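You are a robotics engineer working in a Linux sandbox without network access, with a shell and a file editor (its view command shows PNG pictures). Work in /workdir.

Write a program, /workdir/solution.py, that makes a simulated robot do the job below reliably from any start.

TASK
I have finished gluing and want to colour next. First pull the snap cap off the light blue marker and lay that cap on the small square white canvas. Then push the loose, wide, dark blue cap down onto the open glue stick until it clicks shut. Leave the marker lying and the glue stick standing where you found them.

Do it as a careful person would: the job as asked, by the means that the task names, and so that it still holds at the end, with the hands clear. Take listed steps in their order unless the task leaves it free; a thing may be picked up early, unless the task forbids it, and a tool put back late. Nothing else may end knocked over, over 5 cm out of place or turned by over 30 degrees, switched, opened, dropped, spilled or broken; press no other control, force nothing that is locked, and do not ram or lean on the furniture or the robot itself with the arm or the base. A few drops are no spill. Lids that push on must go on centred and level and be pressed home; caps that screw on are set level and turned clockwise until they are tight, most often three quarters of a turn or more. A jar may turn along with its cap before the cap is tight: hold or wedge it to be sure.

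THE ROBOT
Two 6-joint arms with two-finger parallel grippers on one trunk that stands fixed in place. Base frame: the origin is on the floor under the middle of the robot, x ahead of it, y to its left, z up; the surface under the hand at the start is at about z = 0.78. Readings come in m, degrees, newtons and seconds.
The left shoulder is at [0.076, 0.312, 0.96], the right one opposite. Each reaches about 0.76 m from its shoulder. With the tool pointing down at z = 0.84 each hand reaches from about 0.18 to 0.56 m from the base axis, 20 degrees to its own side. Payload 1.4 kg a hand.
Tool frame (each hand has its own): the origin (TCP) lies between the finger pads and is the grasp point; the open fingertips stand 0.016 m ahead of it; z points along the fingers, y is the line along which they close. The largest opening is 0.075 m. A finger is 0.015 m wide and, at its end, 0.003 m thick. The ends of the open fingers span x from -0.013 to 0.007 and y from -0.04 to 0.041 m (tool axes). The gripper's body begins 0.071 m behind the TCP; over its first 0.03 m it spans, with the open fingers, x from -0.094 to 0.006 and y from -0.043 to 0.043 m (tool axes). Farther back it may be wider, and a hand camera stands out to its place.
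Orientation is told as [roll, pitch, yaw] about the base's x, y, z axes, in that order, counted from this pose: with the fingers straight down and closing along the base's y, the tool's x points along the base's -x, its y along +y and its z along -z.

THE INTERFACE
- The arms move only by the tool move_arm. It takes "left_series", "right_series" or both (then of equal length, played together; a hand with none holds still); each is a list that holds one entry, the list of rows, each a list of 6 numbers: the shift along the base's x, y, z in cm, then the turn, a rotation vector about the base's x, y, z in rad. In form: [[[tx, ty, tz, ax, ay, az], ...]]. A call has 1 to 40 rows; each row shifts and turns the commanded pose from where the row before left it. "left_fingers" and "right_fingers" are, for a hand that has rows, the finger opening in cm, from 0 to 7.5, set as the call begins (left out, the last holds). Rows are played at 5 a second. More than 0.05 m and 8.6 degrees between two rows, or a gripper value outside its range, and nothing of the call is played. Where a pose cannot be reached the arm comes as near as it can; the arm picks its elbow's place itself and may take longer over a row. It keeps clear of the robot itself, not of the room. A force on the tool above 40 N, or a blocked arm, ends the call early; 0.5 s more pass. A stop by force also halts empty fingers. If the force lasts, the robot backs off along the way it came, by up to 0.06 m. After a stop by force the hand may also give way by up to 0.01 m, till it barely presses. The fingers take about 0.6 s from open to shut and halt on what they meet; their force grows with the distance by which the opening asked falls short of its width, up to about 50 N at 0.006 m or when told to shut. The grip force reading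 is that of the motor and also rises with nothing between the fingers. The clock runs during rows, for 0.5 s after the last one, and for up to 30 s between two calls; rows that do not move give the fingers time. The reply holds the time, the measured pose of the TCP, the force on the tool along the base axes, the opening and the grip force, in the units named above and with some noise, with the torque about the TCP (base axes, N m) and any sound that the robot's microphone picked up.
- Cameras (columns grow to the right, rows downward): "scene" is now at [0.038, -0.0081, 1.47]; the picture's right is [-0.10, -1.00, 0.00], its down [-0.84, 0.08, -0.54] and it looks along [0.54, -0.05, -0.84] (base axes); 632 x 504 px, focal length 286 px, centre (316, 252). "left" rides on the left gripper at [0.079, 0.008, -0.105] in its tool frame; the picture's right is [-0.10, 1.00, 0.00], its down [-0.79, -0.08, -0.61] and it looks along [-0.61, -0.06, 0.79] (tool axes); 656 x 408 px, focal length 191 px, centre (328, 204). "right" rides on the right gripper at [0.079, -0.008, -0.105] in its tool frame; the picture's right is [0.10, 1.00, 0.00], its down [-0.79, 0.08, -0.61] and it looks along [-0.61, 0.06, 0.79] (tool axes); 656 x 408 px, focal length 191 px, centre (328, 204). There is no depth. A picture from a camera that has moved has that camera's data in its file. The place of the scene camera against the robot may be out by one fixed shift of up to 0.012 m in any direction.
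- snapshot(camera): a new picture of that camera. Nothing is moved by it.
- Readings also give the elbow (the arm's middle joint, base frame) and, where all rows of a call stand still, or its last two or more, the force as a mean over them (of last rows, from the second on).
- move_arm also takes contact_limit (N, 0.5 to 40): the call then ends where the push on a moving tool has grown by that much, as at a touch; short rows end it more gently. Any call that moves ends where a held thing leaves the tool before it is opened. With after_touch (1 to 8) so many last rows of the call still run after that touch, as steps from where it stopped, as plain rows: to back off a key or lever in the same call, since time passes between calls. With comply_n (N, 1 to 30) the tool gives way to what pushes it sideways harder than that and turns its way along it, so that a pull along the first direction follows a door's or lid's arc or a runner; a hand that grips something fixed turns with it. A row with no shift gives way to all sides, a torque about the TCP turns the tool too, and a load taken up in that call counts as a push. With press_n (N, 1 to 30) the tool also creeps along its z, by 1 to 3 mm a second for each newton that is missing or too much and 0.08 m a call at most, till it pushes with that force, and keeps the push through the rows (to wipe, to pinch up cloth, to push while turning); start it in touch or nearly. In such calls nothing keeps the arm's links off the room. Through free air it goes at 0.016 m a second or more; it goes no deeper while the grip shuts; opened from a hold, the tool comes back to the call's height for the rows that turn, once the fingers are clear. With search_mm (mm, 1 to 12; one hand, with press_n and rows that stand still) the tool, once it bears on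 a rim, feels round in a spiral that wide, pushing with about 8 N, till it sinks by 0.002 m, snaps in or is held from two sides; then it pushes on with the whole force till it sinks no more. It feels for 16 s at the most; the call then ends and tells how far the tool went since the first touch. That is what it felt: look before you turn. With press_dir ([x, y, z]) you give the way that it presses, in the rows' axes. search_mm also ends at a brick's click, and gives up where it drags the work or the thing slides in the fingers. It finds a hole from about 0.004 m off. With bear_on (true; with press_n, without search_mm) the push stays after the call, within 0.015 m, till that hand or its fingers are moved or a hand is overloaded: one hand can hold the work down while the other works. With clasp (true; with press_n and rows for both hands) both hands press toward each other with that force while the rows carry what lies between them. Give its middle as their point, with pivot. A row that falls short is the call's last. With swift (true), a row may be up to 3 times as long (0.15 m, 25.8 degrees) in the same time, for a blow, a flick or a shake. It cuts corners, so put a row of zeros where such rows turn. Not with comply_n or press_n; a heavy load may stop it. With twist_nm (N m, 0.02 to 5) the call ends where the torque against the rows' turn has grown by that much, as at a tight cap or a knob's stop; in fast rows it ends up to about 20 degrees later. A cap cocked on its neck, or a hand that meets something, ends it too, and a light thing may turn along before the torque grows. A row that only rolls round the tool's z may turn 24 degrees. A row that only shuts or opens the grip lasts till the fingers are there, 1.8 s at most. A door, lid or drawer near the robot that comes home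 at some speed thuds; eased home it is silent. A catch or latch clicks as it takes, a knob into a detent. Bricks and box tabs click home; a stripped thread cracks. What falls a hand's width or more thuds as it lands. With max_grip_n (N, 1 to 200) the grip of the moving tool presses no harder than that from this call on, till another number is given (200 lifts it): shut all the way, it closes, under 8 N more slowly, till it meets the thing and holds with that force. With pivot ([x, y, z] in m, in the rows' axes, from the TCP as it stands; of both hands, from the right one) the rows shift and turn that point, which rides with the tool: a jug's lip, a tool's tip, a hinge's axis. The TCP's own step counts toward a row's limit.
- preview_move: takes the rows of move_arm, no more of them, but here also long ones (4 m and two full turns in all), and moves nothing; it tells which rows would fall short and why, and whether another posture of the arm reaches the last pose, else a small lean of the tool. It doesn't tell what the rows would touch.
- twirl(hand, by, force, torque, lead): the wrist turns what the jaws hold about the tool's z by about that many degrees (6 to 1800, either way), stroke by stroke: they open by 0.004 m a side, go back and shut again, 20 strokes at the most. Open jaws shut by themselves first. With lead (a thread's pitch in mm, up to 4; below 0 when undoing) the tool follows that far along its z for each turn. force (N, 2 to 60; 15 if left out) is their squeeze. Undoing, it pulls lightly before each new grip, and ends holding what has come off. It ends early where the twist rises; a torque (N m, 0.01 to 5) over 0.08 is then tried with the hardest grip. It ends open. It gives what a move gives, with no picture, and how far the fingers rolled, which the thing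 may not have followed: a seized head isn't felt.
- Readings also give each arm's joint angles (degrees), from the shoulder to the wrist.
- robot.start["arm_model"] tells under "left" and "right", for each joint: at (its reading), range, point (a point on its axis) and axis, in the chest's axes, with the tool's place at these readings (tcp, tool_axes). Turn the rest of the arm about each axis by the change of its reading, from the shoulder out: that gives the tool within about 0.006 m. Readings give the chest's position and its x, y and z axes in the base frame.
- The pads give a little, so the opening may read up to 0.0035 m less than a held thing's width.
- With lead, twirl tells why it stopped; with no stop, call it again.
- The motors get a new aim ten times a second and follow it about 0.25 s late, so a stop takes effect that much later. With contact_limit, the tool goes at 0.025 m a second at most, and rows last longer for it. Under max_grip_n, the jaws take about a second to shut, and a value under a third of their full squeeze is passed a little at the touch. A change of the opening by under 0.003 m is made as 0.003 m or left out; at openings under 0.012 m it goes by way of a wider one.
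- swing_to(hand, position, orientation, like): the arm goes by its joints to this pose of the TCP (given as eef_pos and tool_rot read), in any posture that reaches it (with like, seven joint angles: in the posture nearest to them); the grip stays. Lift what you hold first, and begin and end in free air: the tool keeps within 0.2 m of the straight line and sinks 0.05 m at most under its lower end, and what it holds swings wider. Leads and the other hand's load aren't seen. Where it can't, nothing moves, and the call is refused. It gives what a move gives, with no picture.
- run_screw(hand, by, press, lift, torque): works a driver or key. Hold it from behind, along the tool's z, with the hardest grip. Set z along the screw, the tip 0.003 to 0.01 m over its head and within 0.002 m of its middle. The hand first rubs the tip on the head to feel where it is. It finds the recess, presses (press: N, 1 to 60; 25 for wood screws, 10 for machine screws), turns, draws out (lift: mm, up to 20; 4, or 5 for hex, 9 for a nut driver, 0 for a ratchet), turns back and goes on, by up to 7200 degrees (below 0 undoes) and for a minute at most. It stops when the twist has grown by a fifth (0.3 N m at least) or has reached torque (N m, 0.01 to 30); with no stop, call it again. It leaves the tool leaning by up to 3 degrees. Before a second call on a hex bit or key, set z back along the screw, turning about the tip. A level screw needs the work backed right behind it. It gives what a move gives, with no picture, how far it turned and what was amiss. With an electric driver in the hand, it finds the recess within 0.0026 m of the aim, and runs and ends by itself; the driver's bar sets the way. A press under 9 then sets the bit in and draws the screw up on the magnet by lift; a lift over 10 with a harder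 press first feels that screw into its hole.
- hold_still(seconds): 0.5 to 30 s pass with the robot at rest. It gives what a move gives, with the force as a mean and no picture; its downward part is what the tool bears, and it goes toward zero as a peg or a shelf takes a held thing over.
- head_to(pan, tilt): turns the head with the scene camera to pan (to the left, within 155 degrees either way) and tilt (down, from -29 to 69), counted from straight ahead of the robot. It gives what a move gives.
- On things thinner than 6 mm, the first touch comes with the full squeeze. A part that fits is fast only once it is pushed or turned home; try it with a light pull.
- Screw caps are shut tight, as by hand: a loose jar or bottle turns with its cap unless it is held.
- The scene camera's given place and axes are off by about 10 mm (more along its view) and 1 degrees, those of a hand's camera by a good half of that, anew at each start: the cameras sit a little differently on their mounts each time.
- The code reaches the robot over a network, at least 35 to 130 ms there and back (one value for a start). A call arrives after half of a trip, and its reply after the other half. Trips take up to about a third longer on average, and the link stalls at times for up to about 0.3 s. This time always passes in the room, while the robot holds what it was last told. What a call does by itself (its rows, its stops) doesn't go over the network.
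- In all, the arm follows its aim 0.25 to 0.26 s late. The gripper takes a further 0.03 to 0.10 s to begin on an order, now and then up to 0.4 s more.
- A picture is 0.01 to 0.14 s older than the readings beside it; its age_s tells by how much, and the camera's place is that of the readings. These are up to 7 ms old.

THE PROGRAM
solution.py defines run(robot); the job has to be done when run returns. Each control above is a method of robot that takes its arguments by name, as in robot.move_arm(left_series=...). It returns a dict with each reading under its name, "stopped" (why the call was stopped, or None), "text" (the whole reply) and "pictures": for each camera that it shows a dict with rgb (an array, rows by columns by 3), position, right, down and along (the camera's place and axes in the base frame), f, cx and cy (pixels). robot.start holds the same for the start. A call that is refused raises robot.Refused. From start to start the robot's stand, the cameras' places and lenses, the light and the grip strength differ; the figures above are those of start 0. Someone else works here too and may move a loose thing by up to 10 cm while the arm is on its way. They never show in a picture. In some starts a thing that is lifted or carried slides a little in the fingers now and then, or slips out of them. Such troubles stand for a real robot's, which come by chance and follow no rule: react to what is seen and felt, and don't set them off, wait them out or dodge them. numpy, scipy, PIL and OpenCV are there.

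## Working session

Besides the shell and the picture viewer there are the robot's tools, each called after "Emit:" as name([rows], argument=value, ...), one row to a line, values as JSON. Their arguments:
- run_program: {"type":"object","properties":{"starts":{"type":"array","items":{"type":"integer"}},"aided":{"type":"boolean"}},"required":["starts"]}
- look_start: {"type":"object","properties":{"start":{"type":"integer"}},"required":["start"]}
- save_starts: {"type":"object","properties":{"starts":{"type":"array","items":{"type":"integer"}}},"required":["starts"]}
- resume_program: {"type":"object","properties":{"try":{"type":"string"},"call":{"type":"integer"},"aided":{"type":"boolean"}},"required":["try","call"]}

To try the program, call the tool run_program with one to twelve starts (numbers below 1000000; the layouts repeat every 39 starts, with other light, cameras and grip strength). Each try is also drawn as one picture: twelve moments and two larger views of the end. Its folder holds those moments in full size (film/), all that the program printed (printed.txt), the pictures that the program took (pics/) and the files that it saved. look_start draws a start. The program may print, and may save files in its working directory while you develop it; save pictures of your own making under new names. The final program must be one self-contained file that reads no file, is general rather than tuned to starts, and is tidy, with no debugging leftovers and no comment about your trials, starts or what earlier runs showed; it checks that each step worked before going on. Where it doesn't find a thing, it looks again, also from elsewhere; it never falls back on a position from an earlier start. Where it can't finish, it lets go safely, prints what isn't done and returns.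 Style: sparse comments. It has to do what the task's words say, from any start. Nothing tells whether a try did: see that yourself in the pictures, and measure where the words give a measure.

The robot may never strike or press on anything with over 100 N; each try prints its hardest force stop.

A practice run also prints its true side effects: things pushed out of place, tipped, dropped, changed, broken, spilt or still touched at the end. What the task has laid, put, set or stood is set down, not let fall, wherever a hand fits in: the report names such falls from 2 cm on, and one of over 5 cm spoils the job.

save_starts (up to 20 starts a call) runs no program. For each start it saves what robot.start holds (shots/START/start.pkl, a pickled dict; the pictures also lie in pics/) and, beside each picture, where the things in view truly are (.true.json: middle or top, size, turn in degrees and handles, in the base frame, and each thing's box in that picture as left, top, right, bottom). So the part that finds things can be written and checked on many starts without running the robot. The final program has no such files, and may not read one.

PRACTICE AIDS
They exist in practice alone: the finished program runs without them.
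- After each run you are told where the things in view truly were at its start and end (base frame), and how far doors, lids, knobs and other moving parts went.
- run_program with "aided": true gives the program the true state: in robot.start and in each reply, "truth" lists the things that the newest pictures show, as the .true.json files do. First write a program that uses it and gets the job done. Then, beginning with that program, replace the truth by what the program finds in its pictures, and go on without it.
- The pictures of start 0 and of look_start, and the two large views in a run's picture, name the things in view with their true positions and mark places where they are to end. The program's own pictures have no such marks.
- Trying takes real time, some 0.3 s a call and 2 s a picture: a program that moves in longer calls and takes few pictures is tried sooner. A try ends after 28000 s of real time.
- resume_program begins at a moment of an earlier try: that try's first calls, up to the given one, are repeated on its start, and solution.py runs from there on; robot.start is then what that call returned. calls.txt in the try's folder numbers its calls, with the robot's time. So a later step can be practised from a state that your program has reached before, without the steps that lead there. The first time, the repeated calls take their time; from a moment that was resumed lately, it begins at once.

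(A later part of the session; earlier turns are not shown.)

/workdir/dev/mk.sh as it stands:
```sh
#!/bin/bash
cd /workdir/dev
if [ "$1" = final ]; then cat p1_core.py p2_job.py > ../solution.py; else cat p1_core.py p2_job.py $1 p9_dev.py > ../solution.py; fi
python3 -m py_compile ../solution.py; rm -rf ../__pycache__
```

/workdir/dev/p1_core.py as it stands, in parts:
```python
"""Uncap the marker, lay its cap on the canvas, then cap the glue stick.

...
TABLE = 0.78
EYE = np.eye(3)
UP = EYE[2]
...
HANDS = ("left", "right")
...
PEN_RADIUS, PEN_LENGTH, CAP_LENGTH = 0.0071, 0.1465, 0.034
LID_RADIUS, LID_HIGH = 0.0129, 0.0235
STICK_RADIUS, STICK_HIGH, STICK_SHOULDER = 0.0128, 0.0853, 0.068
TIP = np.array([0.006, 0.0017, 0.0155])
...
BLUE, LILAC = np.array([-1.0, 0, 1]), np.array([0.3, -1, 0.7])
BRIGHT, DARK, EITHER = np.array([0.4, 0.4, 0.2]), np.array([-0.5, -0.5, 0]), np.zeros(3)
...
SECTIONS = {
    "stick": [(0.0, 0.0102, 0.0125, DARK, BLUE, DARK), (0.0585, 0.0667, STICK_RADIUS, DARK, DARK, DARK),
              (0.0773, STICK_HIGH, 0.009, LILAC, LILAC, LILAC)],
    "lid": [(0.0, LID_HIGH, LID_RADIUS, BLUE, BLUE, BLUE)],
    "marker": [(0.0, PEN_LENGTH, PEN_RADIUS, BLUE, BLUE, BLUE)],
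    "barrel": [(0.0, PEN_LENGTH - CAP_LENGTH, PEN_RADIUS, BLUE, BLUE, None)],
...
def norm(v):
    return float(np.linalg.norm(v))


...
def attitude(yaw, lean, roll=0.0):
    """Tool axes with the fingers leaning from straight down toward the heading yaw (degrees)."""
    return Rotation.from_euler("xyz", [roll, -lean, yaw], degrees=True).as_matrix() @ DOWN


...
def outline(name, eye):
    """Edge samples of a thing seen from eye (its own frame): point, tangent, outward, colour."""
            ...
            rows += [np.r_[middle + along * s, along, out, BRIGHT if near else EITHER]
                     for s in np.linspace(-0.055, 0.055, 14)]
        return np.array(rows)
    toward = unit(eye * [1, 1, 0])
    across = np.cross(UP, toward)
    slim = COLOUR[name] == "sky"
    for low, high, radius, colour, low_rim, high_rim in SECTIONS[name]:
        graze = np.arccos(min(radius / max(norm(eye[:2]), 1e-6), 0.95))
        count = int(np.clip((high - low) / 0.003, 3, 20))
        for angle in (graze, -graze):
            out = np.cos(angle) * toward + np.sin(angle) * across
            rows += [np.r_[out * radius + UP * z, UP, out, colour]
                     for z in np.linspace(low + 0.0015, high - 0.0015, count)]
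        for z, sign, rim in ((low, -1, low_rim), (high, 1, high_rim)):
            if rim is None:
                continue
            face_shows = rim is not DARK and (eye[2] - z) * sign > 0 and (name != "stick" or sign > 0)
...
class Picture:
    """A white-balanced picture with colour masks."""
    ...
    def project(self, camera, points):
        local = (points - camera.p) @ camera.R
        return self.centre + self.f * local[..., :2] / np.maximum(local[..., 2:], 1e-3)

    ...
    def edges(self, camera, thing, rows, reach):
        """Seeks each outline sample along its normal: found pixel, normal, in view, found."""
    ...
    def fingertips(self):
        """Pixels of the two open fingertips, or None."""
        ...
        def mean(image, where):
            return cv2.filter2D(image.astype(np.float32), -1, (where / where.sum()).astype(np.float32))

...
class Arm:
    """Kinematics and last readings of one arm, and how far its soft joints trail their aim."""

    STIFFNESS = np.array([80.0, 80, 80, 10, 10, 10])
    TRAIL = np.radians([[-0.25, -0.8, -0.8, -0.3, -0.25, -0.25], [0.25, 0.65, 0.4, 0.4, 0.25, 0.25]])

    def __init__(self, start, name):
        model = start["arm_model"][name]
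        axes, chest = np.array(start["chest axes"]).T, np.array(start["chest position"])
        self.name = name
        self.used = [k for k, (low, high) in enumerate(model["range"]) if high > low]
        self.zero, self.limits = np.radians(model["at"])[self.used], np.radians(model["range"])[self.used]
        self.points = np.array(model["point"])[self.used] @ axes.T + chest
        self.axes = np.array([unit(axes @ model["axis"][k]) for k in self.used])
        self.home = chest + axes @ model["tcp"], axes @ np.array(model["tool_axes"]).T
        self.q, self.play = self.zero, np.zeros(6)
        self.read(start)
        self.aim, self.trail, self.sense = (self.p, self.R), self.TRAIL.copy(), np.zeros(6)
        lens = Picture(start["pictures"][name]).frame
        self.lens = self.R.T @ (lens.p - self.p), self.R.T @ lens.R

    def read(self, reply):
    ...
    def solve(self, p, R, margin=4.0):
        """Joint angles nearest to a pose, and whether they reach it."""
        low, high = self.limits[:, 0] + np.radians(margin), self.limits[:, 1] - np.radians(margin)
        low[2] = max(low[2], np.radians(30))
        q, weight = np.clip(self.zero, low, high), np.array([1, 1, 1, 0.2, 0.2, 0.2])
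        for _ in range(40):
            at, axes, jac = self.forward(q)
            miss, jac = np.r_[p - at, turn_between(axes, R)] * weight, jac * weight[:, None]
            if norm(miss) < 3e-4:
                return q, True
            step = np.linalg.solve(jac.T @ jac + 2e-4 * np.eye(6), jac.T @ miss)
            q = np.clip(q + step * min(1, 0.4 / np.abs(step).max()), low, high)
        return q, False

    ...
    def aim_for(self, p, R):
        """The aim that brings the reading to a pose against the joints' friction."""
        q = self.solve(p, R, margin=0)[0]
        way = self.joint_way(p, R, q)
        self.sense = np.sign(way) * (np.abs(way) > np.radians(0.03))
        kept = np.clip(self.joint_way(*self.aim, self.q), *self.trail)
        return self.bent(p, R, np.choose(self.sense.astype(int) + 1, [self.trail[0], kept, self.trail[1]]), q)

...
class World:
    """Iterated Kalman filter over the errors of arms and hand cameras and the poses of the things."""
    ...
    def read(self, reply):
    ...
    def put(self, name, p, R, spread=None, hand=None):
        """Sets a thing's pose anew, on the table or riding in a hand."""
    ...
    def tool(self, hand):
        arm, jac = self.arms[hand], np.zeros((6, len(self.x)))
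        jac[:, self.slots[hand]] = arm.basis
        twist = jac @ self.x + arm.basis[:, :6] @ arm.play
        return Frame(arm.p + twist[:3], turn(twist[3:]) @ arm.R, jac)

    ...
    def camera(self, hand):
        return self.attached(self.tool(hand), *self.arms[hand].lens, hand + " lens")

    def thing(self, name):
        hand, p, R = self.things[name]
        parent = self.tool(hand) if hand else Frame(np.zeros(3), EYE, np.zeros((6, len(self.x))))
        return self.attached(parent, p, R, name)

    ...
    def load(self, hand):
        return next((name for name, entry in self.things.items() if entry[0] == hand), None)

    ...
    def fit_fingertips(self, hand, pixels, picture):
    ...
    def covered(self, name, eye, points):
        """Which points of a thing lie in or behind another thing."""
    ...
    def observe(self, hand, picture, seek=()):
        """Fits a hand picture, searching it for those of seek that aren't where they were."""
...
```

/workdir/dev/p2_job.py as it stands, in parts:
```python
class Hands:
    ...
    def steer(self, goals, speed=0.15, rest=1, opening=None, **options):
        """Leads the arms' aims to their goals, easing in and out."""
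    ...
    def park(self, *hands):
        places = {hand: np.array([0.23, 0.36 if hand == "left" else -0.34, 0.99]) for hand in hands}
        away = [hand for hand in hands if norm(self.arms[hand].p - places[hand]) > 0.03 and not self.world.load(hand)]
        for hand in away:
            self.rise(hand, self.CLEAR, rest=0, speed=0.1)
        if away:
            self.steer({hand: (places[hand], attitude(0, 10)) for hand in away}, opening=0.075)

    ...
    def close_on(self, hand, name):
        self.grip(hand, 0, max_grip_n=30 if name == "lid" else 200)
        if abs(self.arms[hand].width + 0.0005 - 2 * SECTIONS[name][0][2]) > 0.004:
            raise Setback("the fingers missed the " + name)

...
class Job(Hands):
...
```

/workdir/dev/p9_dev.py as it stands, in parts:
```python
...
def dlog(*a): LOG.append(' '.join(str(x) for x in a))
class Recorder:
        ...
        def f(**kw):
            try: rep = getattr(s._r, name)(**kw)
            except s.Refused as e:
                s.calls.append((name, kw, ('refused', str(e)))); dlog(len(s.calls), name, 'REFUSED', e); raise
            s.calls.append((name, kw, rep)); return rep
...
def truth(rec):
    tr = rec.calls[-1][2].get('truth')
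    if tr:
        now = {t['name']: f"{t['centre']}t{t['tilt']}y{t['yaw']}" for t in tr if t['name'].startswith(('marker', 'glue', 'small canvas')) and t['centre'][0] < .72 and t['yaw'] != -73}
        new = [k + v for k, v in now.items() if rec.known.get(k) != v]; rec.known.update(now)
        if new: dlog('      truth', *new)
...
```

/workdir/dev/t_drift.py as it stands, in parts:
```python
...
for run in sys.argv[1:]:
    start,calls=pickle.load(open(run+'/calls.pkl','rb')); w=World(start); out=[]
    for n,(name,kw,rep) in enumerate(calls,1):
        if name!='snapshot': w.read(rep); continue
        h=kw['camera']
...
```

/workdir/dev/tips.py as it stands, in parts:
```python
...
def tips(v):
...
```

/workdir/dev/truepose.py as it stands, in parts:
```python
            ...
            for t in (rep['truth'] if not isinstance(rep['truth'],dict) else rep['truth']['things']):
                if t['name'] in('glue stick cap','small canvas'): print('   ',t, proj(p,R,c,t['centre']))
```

View /workdir/view/a.png

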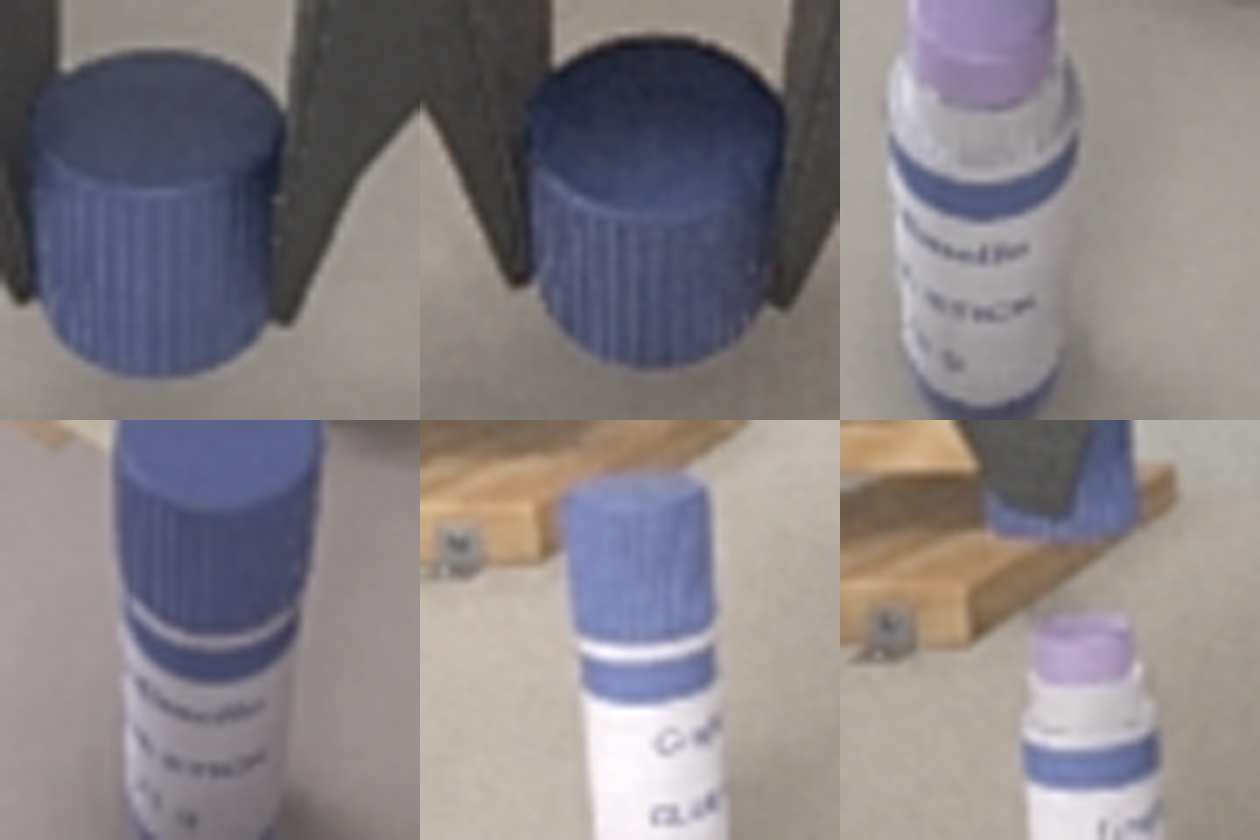

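```bash
cd /workdir; cat > dev/t_shape.py <<'E'
"""signed edge residuals (mm, + = real outline lies outside the model) with things pinned at truth"""
import sys,pickle,re; sys.path.insert(0,'dev')
import p1_core as C
from p1_core import *
np.set_printoptions(precision=2,suppress=True,linewidth=200)
def setup(lr,lh,col):
    SECTIONS['lid']=[(0.0,lh,lr,col,col,col)]
def go(run,acc):
    start,calls=pickle.load(open(run+'/calls.pkl','rb')); w=World(start); tips={h:[] for h in HANDS}
    T={t['name']:t for t in [r for n,k,r in calls if n=='snapshot'][0]['truth'] if t['yaw']==-90}
    tight=np.array([1e-4]*3+[1e-3]*3)
    for n,k in (('canvas','small canvas'),('stick','glue stick'),('lid','glue stick cap')):
        w.put(n,np.r_[T[k]['centre'][:2],TABLE],EYE,tight*(1 if n!='canvas' else [10,10,1,1,1,10]))
    held=False
    for i,(name,kw,rep) in enumerate(calls,1):
        if name!='snapshot':
            w.read(rep)
            if kw.get('max_grip_n')==30: break
            continue
        h=kw['camera']
        if h=='scene': continue
        pic=Picture(rep['pictures'][h])
        if tips[h] is not None and w.arms[h].width>.073:
            px=pic.fingertips()
            if px is not None and w.fit_fingertips(h,px,pic): tips[h]=None
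        seen=w.observe(h,pic,['canvas','stick','lid'] if i<14 else [])
        cam=w.camera(h)
        for n in seen&{'lid','stick'}:
            b=w.thing(n); d=norm(b.p-cam.p)
            if d>0.23: continue
            rows=outline(n,b.R.T@(cam.p-b.p)); px,nn,iv,ok=pic.edges(cam,b,rows,2.5); X=b.p+rows[:,:3]@b.R.T
            ok&=~w.covered(n,cam.p,X)
            r=-((pic.project(cam,X)-px)*nn).sum(1)*((X-cam.p)@cam.R[:,2])/pic.f*1000
            for k in np.nonzero(ok)[0]:
                sec=[j for j,s in enumerate(SECTIONS[n]) if s[0]-1e-6<=rows[k,2]<=s[1]+1e-6][0]
                acc.setdefault((n,sec,{0:'side',1:'top',-1:'bottom'}[int(rows[k,8])]),[]).append(r[k])
for lr,lh,col in ((.0129,.0235,BLUE),(.0133,.026,BLUE),(.0133,.026,DARK)):
    setup(lr,lh,col); print(lr,lh,col)
    for run in sys.argv[1:]:
        acc={}; go(run,acc)
        print('  ',run[-6:],' '.join('%s%d%s %.2f(%d)'%(k[0][0],k[1],k[2][0],np.median(v),len(v)) for k,v in sorted(acc.items())))
E
python3 dev/t_shape.py runs/007_start{0,1,2,4,6,7}
```

```text
0.0129 0.0235 [-1.  0.  1.]
   start0 l0b 0.25(55) l0s 0.29(54) l0t 0.20(56) s0b -1.03(26) s0s 0.05(17) s0t -0.23(26) s1b 0.13(27) s1s -0.10(18) s1t 0.24(25) s2b 0.26(23) s2s 0.03(17) s2t 0.16(27)
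   start1 l0b 0.59(54) l0s 0.47(54) l0t 0.58(56) s0b -0.11(32) s0s 0.02(24) s0t -0.12(36) s1b 0.20(34) s1s -0.16(18) s1t 0.22(34) s2b 0.30(31) s2s 0.10(21) s2t 0.23(35)
   start2 l0b 0.32(55) l0s 0.30(56) l0t 0.21(56) s0b -0.89(32) s0s 0.23(19) s0t -0.14(36) s1b 0.05(36) s1s -0.09(24) s1t 0.16(34) s2b 0.32(31) s2s -0.02(23) s2t 0.09(36)
   start4 l0b 0.48(56) l0s 0.29(56) l0t 0.47(56) s0b -0.67(27) s0s -0.03(17) s0t -0.29(27) s1b 0.21(27) s1s -0.15(15) s1t 0.19(25) s2b 0.28(25) s2s -0.02(18) s2t 0.18(27)
   start6 l0b 0.24(40) l0s 0.39(38) l0t 0.08(42) s0b -0.96(24) s0s 0.05(17) s0t -0.17(27) s1b 0.08(27) s1s -0.05(18) s1t 0.28(27) s2b 0.26(24) s2s 0.19(18) s2t 0.09(27)
   start7 l0b 0.35(54) l0s 0.32(50) l0t 0.33(56) s0b -0.66(33) s0s 0.08(19) s0t -0.19(36) s1b 0.10(36) s1s -0.14(20) s1t 0.19(34) s2b 0.30(32) s2s 0.03(21) s2t 0.13(36)
0.0133 0.026 [-1.  0.  1.]
   start0 l0b -0.42(41) l0s -0.08(46) l0t -1.28(42) s0b -1.00(26) s0s 0.11(17) s0t -0.26(26) s1b 0.13(27) s1s -0.12(18) s1t 0.26(25) s2b 0.24(24) s2s 0.04(17) s2t 0.17(27)
   start1 l0b -0.31(55) l0s 0.04(62) l0t -0.82(56) s0b -0.12(32) s0s 0.06(22) s0t -0.10(36) s1b 0.18(34) s1s -0.13(18) s1t 0.26(34) s2b 0.26(31) s2s 0.20(20) s2t 0.31(35)
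   start2 l0b -0.58(41) l0s -0.11(47) l0t -0.70(42) s0b -0.90(32) s0s 0.27(19) s0t -0.21(36) s1b 0.04(36) s1s -0.05(24) s1t 0.19(35) s2b 0.30(32) s2s -0.02(23) s2t 0.11(36)
   start4 l0b -0.46(56) l0s -0.10(64) l0t -0.73(56) s0b -0.69(27) s0s -0.11(17) s0t -0.28(27) s1b 0.17(27) s1s -0.19(16) s1t 0.24(24) s2b 0.25(25) s2s -0.00(18) s2t 0.20(27)
   start6 l0b -0.29(40) l0s -0.01(44) l0t -1.41(42) s0b -0.93(24) s0s 0.03(17) s0t -0.25(27) s1b 0.11(27) s1s -0.06(18) s1t 0.24(27) s2b 0.26(24) s2s 0.21(18) s2t 0.14(27)
   start7 l0b -0.45(54) l0s -0.09(58) l0t -1.02(56) s0b -0.64(34) s0s 0.09(19) s0t -0.20(36) s1b 0.09(36) s1s -0.13(20) s1t 0.21(34) s2b 0.27(32) s2s 0.07(21) s2t 0.16(35)
0.0133 0.026 [-0.5 -0.5  0. ]
   start0 l0b -0.15(41) l0s 0.10(46) l0t -0.52(18) s0b -0.82(26) s0s 0.08(17) s0t -0.41(26) s1b 0.14(27) s1s -0.12(18) s1t 0.25(25) s2b 0.23(23) s2s 0.01(17) s2t 0.14(27)
   start1 l0b -0.06(55) l0s 0.15(62) l0t -0.42(49) s0b -0.09(32) s0s -0.01(23) s0t -0.12(36) s1b 0.16(34) s1s -0.16(18) s1t 0.26(34) s2b 0.27(31) s2s 0.12(20) s2t 0.23(35)
   start2 l0b -0.23(55) l0s 0.08(63) l0t -0.38(25) s0b -0.83(34) s0s 0.21(20) s0t -0.24(36) s1b 0.07(36) s1s -0.07(24) s1t 0.17(34) s2b 0.31(31) s2s -0.03(23) s2t 0.10(36)
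   start4 l0b -0.18(56) l0s 0.13(64) l0t -0.30(49) s0b -0.63(27) s0s -0.26(18) s0t -0.29(27) s1b 0.16(27) s1s -0.18(15) s1t 0.24(25) s2b 0.26(25) s2s -0.03(18) s2t 0.15(27)
   start6 l0b -0.08(41) l0s 0.04(43) l0t -0.39(21) s0b -0.84(24) s0s 0.08(17) s0t -0.28(27) s1b 0.11(27) s1s -0.05(18) s1t 0.27(27) s2b 0.26(24) s2s 0.22(18) s2t 0.14(27)
   start7 l0b -0.16(54) l0s 0.08(58) l0t -0.33(35) s0b -0.59(34) s0s 0.11(20) s0t -0.25(36) s1b 0.09(36) s1s -0.14(20) s1t 0.19(34) s2b 0.28(32) s2s 0.02(21) s2t 0.13(36)
```

```bash
cd /workdir; python3 - <<'E'
s=open('dev/p1_core.py').read()
s=s.replace("LID_RADIUS, LID_HIGH = 0.0129, 0.0235","LID_RADIUS, LID_HIGH = 0.01325, 0.0245")
s=s.replace("STICK_RADIUS, STICK_HIGH, STICK_SHOULDER = 0.0128, 0.0853, 0.068","STICK_RADIUS, STICK_HIGH, STICK_SHOULDER = 0.0127, 0.0855, 0.07")
s=s.replace("[(0.0, 0.0102, 0.0125, DARK, BLUE, DARK), (0.0585, 0.0667,","[(0.001, 0.0099, 0.0125, DARK, BLUE, DARK), (0.0583, 0.067,").replace("(0.0773, STICK_HIGH, 0.009,","(0.077, STICK_HIGH, 0.009,")
s=s.replace("count = int(np.clip((high - low) / 0.003, 3, 20))",'count = int(np.clip((high - low) / (0.0015 if name == "lid" else 0.003), 3, 20))')
s=s.replace("[[-0.25, -0.8, -0.8, -0.3, -0.25, -0.25], [0.25, 0.65, 0.4, 0.4, 0.25, 0.25]]","[[-0.18, -0.8, -0.7, -0.3, -0.25, -0.25], [0.18, 0.65, 0.4, 0.4, 0.25, 0.25]]")
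s=s.replace("(np.abs(way) > np.radians(0.03))","(np.abs(way) > np.radians([0.05, 0.25, 0.15, 0.15, 0.1, 0.2]))")
s=s.replace("low[2] = max(low[2], np.radians(30))","low[2] = max(low[2], np.radians(20 + 6.5 * margin))")
open('dev/p1_core.py','w').write(s)
E
cat > dev/x_fine.py <<'E'

def work(s):
    arm = s.arms["right"]; s.park(*HANDS); rng = np.random.default_rng(1)
    f = lambda v: ' '.join('%4.1f' % x for x in v)
    for p0, R0 in ((np.array([0.555, -0.07, 0.90]), attitude(27, 33)), (np.array([0.46, -0.02, 0.90]), attitude(36, 8))):
        s.go("right", p0 + UP * 0.02, R0); dlog('RES elbow', np.degrees(arm.q))
        for mode in 'ABC':
            res = []
            for k in range(8):
                t = p0 + np.r_[rng.uniform(-0.003, 0.003, 2), 0]
                s.go("right", p0 + UP * 0.012, R0, speed=0.05); row = []
                def miss(): return (t - s.world.tool("right").p) * [1, 1, 0]
                for i in range(7):
                    if mode == 'A': s.go("right", t + UP * (0.009 - 0.003 * i), R0, speed=0.02)
                    elif mode == 'B': s.steer({"right": (arm.aim[0] + 0.8 * miss() - UP * 0.003, arm.aim[1])}, speed=0.02)
                    else:
                        if i == 0: s.go("right", t + UP * 0.009, R0, speed=0.02)
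                        else: s.steer({"right": (arm.aim[0] + 0.5 * miss() - UP * 0.003, arm.aim[1])}, speed=0.02)
                    row.append(np.r_[norm(miss()), s.world.tool("right").p[2] - p0[2]] * 1000)
                res.append(row)
            res = np.array(res)
            dlog('RES', mode, 'rms', f(np.sqrt((res[..., 0] ** 2).mean(0))), 'max', f(res[..., 0].max(0)), 'z', f(res[..., 1].mean(0)), 'sd', f(res[..., 1].std(0)))
Job.work = work
E
bash dev/mk.sh x_fine.py
```

```text
(no output)
```

Emit:
run_program(starts=[3,0], aided=true)

```text
start 3: the program ran to its end; ended at 534 s after 387 calls; force stops 0; side effects: none; picture: runs/009_start3/film.png
truly, at the start (base frame, m): marker middle [0.516, 0.2, 0.787], turned -90.0 degrees; glue stick middle [0.51, -0.07, 0.823], turned -90.0 degrees; small canvas middle [0.39, 0.07, 0.788], turned -90.0 degrees; glue stick cap middle [0.52, -0.15, 0.793], turned -90.0 degrees; ink bottle cap middle [0.618, -0.028, 0.829], turned -140.0 degrees; ink bottle middle [0.618, -0.028, 0.806], turned -140.0 degrees
truly, at the end (base frame, m): marker middle [0.516, 0.2, 0.787], turned -90.0 degrees; glue stick middle [0.51, -0.07, 0.823], turned -90.0 degrees; small canvas middle [0.39, 0.07, 0.788], turned -90.0 degrees; ink bottle cap middle [0.618, -0.028, 0.829], turned -140.0 degrees; glue stick cap middle [0.52, -0.15, 0.793], turned -90.0 degrees; ink bottle middle [0.618, -0.028, 0.806], turned -140.0 degrees; marker middle [0.713, -0.021, 0.787], turned -73.0 degrees; marker cap middle [0.576, 0.2, 0.787], turned -90.0 degrees; cream card panel middle [0.771, 0.09, 0.781], its own corners [[0.674, 0.102, 0.781], [0.725, 0.003, 0.781], [0.869, 0.078, 0.781], [0.818, 0.176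, 0.781]], 100% lying open; dictionary page middle [0.757, 0.152, 0.781], its own corners [[0.647, 0.215, 0.781], [0.668, 0.061, 0.783], [0.867, 0.09, 0.783], [0.847, 0.242, 0.781]], 100% lying open; white journal card middle [0.731, 0.259, 0.781], its own corners [[0.632, 0.333, 0.781], [0.626, 0.194, 0.781], [0.829, 0.185, 0.781], [0.835, 0.325, 0.781]], 100% lying open; bear picture card middle [0.855, -0.135, 0.781], its own corners [[0.814, -0.096, 0.782], [0.807, -0.165, 0.781], [0.896, -0.174, 0.781], [0.903, -0.105, 0.782]], 100% lying open

start 0: the program ran to its end; ended at 537 s after 387 calls; force stops 0; side effects: none; picture: runs/009_start0/film.png
truly, at the start (base frame, m): marker middle [0.466, 0.25, 0.787], turned -90.0 degrees; glue stick middle [0.46, -0.02, 0.823], turned -90.0 degrees; glue stick cap middle [0.47, -0.1, 0.793], turned -90.0 degrees; small canvas middle [0.34, 0.12, 0.788], turned -90.0 degrees; ink bottle cap middle [0.568, 0.021, 0.829], turned -140.0 degrees; ink bottle middle [0.568, 0.021, 0.806], turned -140.0 degrees; marker cap middle [0.526, 0.25, 0.787], turned -90.0 degrees; burnisher middle [0.618, 0.555, 0.783], turned -3.0 degrees
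truly, at the end (base frame, m): marker middle [0.466, 0.25, 0.787], turned -90.0 degrees; glue stick middle [0.46, -0.02, 0.823], turned -90.0 degrees; glue stick cap middle [0.47, -0.1, 0.793], turned -90.0 degrees; ink bottle cap middle [0.568, 0.021, 0.829], turned -140.0 degrees; ink bottle middle [0.568, 0.021, 0.806], turned -140.0 degrees; small canvas middle [0.34, 0.12, 0.788], turned -90.0 degrees; marker middle [0.663, 0.029, 0.787], turned -73.0 degrees; marker cap middle [0.526, 0.25, 0.787], turned -90.0 degrees; cream card panel middle [0.721, 0.14, 0.781], its own corners [[0.624, 0.152, 0.781], [0.675, 0.053, 0.781], [0.819, 0.128, 0.781], [0.768, 0.226, 0.781]], 100% lying open; dictionary page middle [0.707, 0.202, 0.781], its own corners [[0.597, 0.265, 0.781], [0.618, 0.111, 0.783], [0.817, 0.14, 0.783], [0.797, 0.292, 0.781]], 100% lying open; bear picture card middle [0.805, -0.085, 0.781], its own corners [[0.764, -0.046, 0.782], [0.757, -0.115, 0.781], [0.846, -0.125, 0.781], [0.853, -0.055, 0.782]], 100% lying open; white journal card middle [0.681, 0.309, 0.781], its own corners [[0.582, 0.383, 0.781], [0.576, 0.244, 0.781], [0.779, 0.235, 0.781], [0.785, 0.374, 0.781]], 100% lying open
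truly, parts that move: press platen slides from 0 (shut) to 41 (open) mm: 0 at the start, 0 to 0 on the way, 0 at the end; screw handle turns from 0 (shut) to 360 (open) degrees: 0 at the start, 0 to 0 on the way, 0 at the end
```

```bash
cd /workdir; grep -h RES runs/009_start*/log.txt
```

```text
RES elbow [24.5 43.0 61.9 41.9 88.5 -1.7]
RES A rms  1.4  1.1  0.9  1.2  1.0  1.0  0.7 max  2.8  1.6  1.7  2.1  1.7  1.5  1.0 z 10.8  6.9  3.0 -1.0 -2.7 -7.2 -8.8 sd  0.7  1.2  1.8  1.3  1.3  1.6  0.8
RES B rms  2.1  1.0  1.0  0.7  0.9  0.9  0.9 max  4.1  2.0  2.0  0.9  1.9  1.4  1.2 z  9.2  7.6  5.7  2.7  0.4 -1.7 -5.2 sd  2.8  3.8  4.0  3.4  2.9  3.4  2.5
RES C rms  1.7  1.5  0.9  1.1  0.9  0.7  0.9 max  2.3  3.3  1.8  1.6  1.4  1.4  1.3 z 10.0  8.0  4.9  3.1  1.1 -2.7 -5.4 sd  2.1  3.0  3.3  3.2  3.4  3.9  4.1
RES elbow [34.4 64.2 20.1 84.6 89.5 -0.8]
RES A rms  4.8  6.6  8.6  9.4  6.9  4.4  6.0 max  7.0 10.0 15.0 17.2 11.1  9.0 16.5 z  7.4 10.2  2.4  0.2 -6.2 -7.4 -10.2 sd  6.4  4.7  6.8  8.6  4.7  4.2  3.0
RES B rms  8.7  7.3  7.8  4.5  6.2  4.6  2.6 max 14.9 14.1 14.0  9.3 13.2  7.8  6.6 z  8.9  8.6  1.4  2.1 -4.3 -6.4 -7.5 sd  5.0  3.4  6.1  4.5  6.7  4.9  5.0
RES C rms  7.4 10.0  6.4  8.5  6.1  7.6  5.4 max 13.4 14.2 11.6 13.2  8.3 11.6  9.9 z 10.9  5.8  8.1  1.0  3.3 -4.9 -3.4 sd  6.0  5.9  8.2  6.9  6.8  7.4  9.1
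RES elbow [24.4 43.5 61.1 42.5 88.3 -2.2]
RES A rms  1.4  1.0  0.9  1.2  0.9  0.9  1.0 max  2.4  1.5  1.3  1.9  1.3  1.5  1.5 z 10.2  6.5  4.4 -0.5 -2.7 -5.2 -8.5 sd  1.3  1.5  1.2  1.7  1.0  0.9  1.0
RES B rms  1.4  1.2  1.2  1.5  1.4  1.4  1.3 max  2.6  2.0  1.8  3.4  3.0  2.5  1.9 z  9.7  7.9  5.8  3.0  0.9 -1.0 -4.0 sd  3.5  4.5  5.3  6.4  5.7  4.8  5.1
RES C rms  1.4  1.4  1.0  1.2  0.8  1.1  1.0 max  2.1  2.0  1.4  2.0  1.3  1.5  1.5 z  9.7  8.0  5.6  2.7  0.3 -2.2 -3.9 sd  1.6  2.1  2.7  2.6  1.9  2.5  3.1
RES elbow [34.8 65.7 20.4 87.2 89.7 -0.9]
RES A rms  4.3  3.1  2.2  2.4  2.3  2.3  2.1 max  6.3  4.8  3.2  3.7  4.2  5.5  4.1 z 15.6  8.3  3.0 -0.3 -3.7 -8.8 -8.9 sd  8.6 10.2  6.7  3.6  4.4  3.2  3.1
RES B rms  3.2  1.6  1.1  1.4  1.3  1.5  1.7 max  7.0  3.1  1.9  2.0  2.1  2.1  3.6 z  9.0  8.2  8.1  3.7  0.7 -4.4 -8.1 sd  8.5  7.4  7.0  8.7  7.2  8.7  9.3
RES C rms  4.9  2.1  2.1  1.7  1.0  0.8  0.5 max  7.9  3.6  4.0  2.5  1.7  1.1  0.8 z 21.5 12.8 10.5  8.7  6.0  3.0 -0.5 sd  6.1  6.0  4.9  5.0  3.9  4.9  4.2
```

```bash
cd /workdir; ls; ls dev; wc -l dev/*.py
```

```text
dev
pics
runs
shots
solution.py
start0
tools_list.py
view
an.py
an2.py
bot0.py
crop.py
draw.py
exp1.py
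exp2.py
gt.pkl
gt.py
lib0.py
mk.sh
mont.py
ov.py
p1_core.py
p1_core.v1.py
p2_job.py
p2_job.v1.py
p9_dev.py
t_drift.py
t_est.py
t_fric.py
t_shape.py
t_stiff.py
tips.py
truepose.py
vis0.py
x_fine.py
x_glue.py
    26 dev/an.py
    27 dev/an2.py
    23 dev/bot0.py
    11 dev/crop.py
    16 dev/draw.py
    43 dev/exp1.py
    26 dev/exp2.py
    54 dev/gt.py
    47 dev/lib0.py
     9 dev/mont.py
     9 dev/ov.py
   661 dev/p1_core.py
   568 dev/p1_core.v1.py
   399 dev/p2_job.py
   233 dev/p2_job.v1.py
    73 dev/p9_dev.py
    14 dev/t_drift.py
    29 dev/t_est.py
    19 dev/t_fric.py
    41 dev/t_shape.py
    25 dev/t_stiff.py
    26 dev/tips.py
    14 dev/truepose.py
    91 dev/vis0.py
    23 dev/x_fine.py
    67 dev/x_glue.py
  2574 total
```

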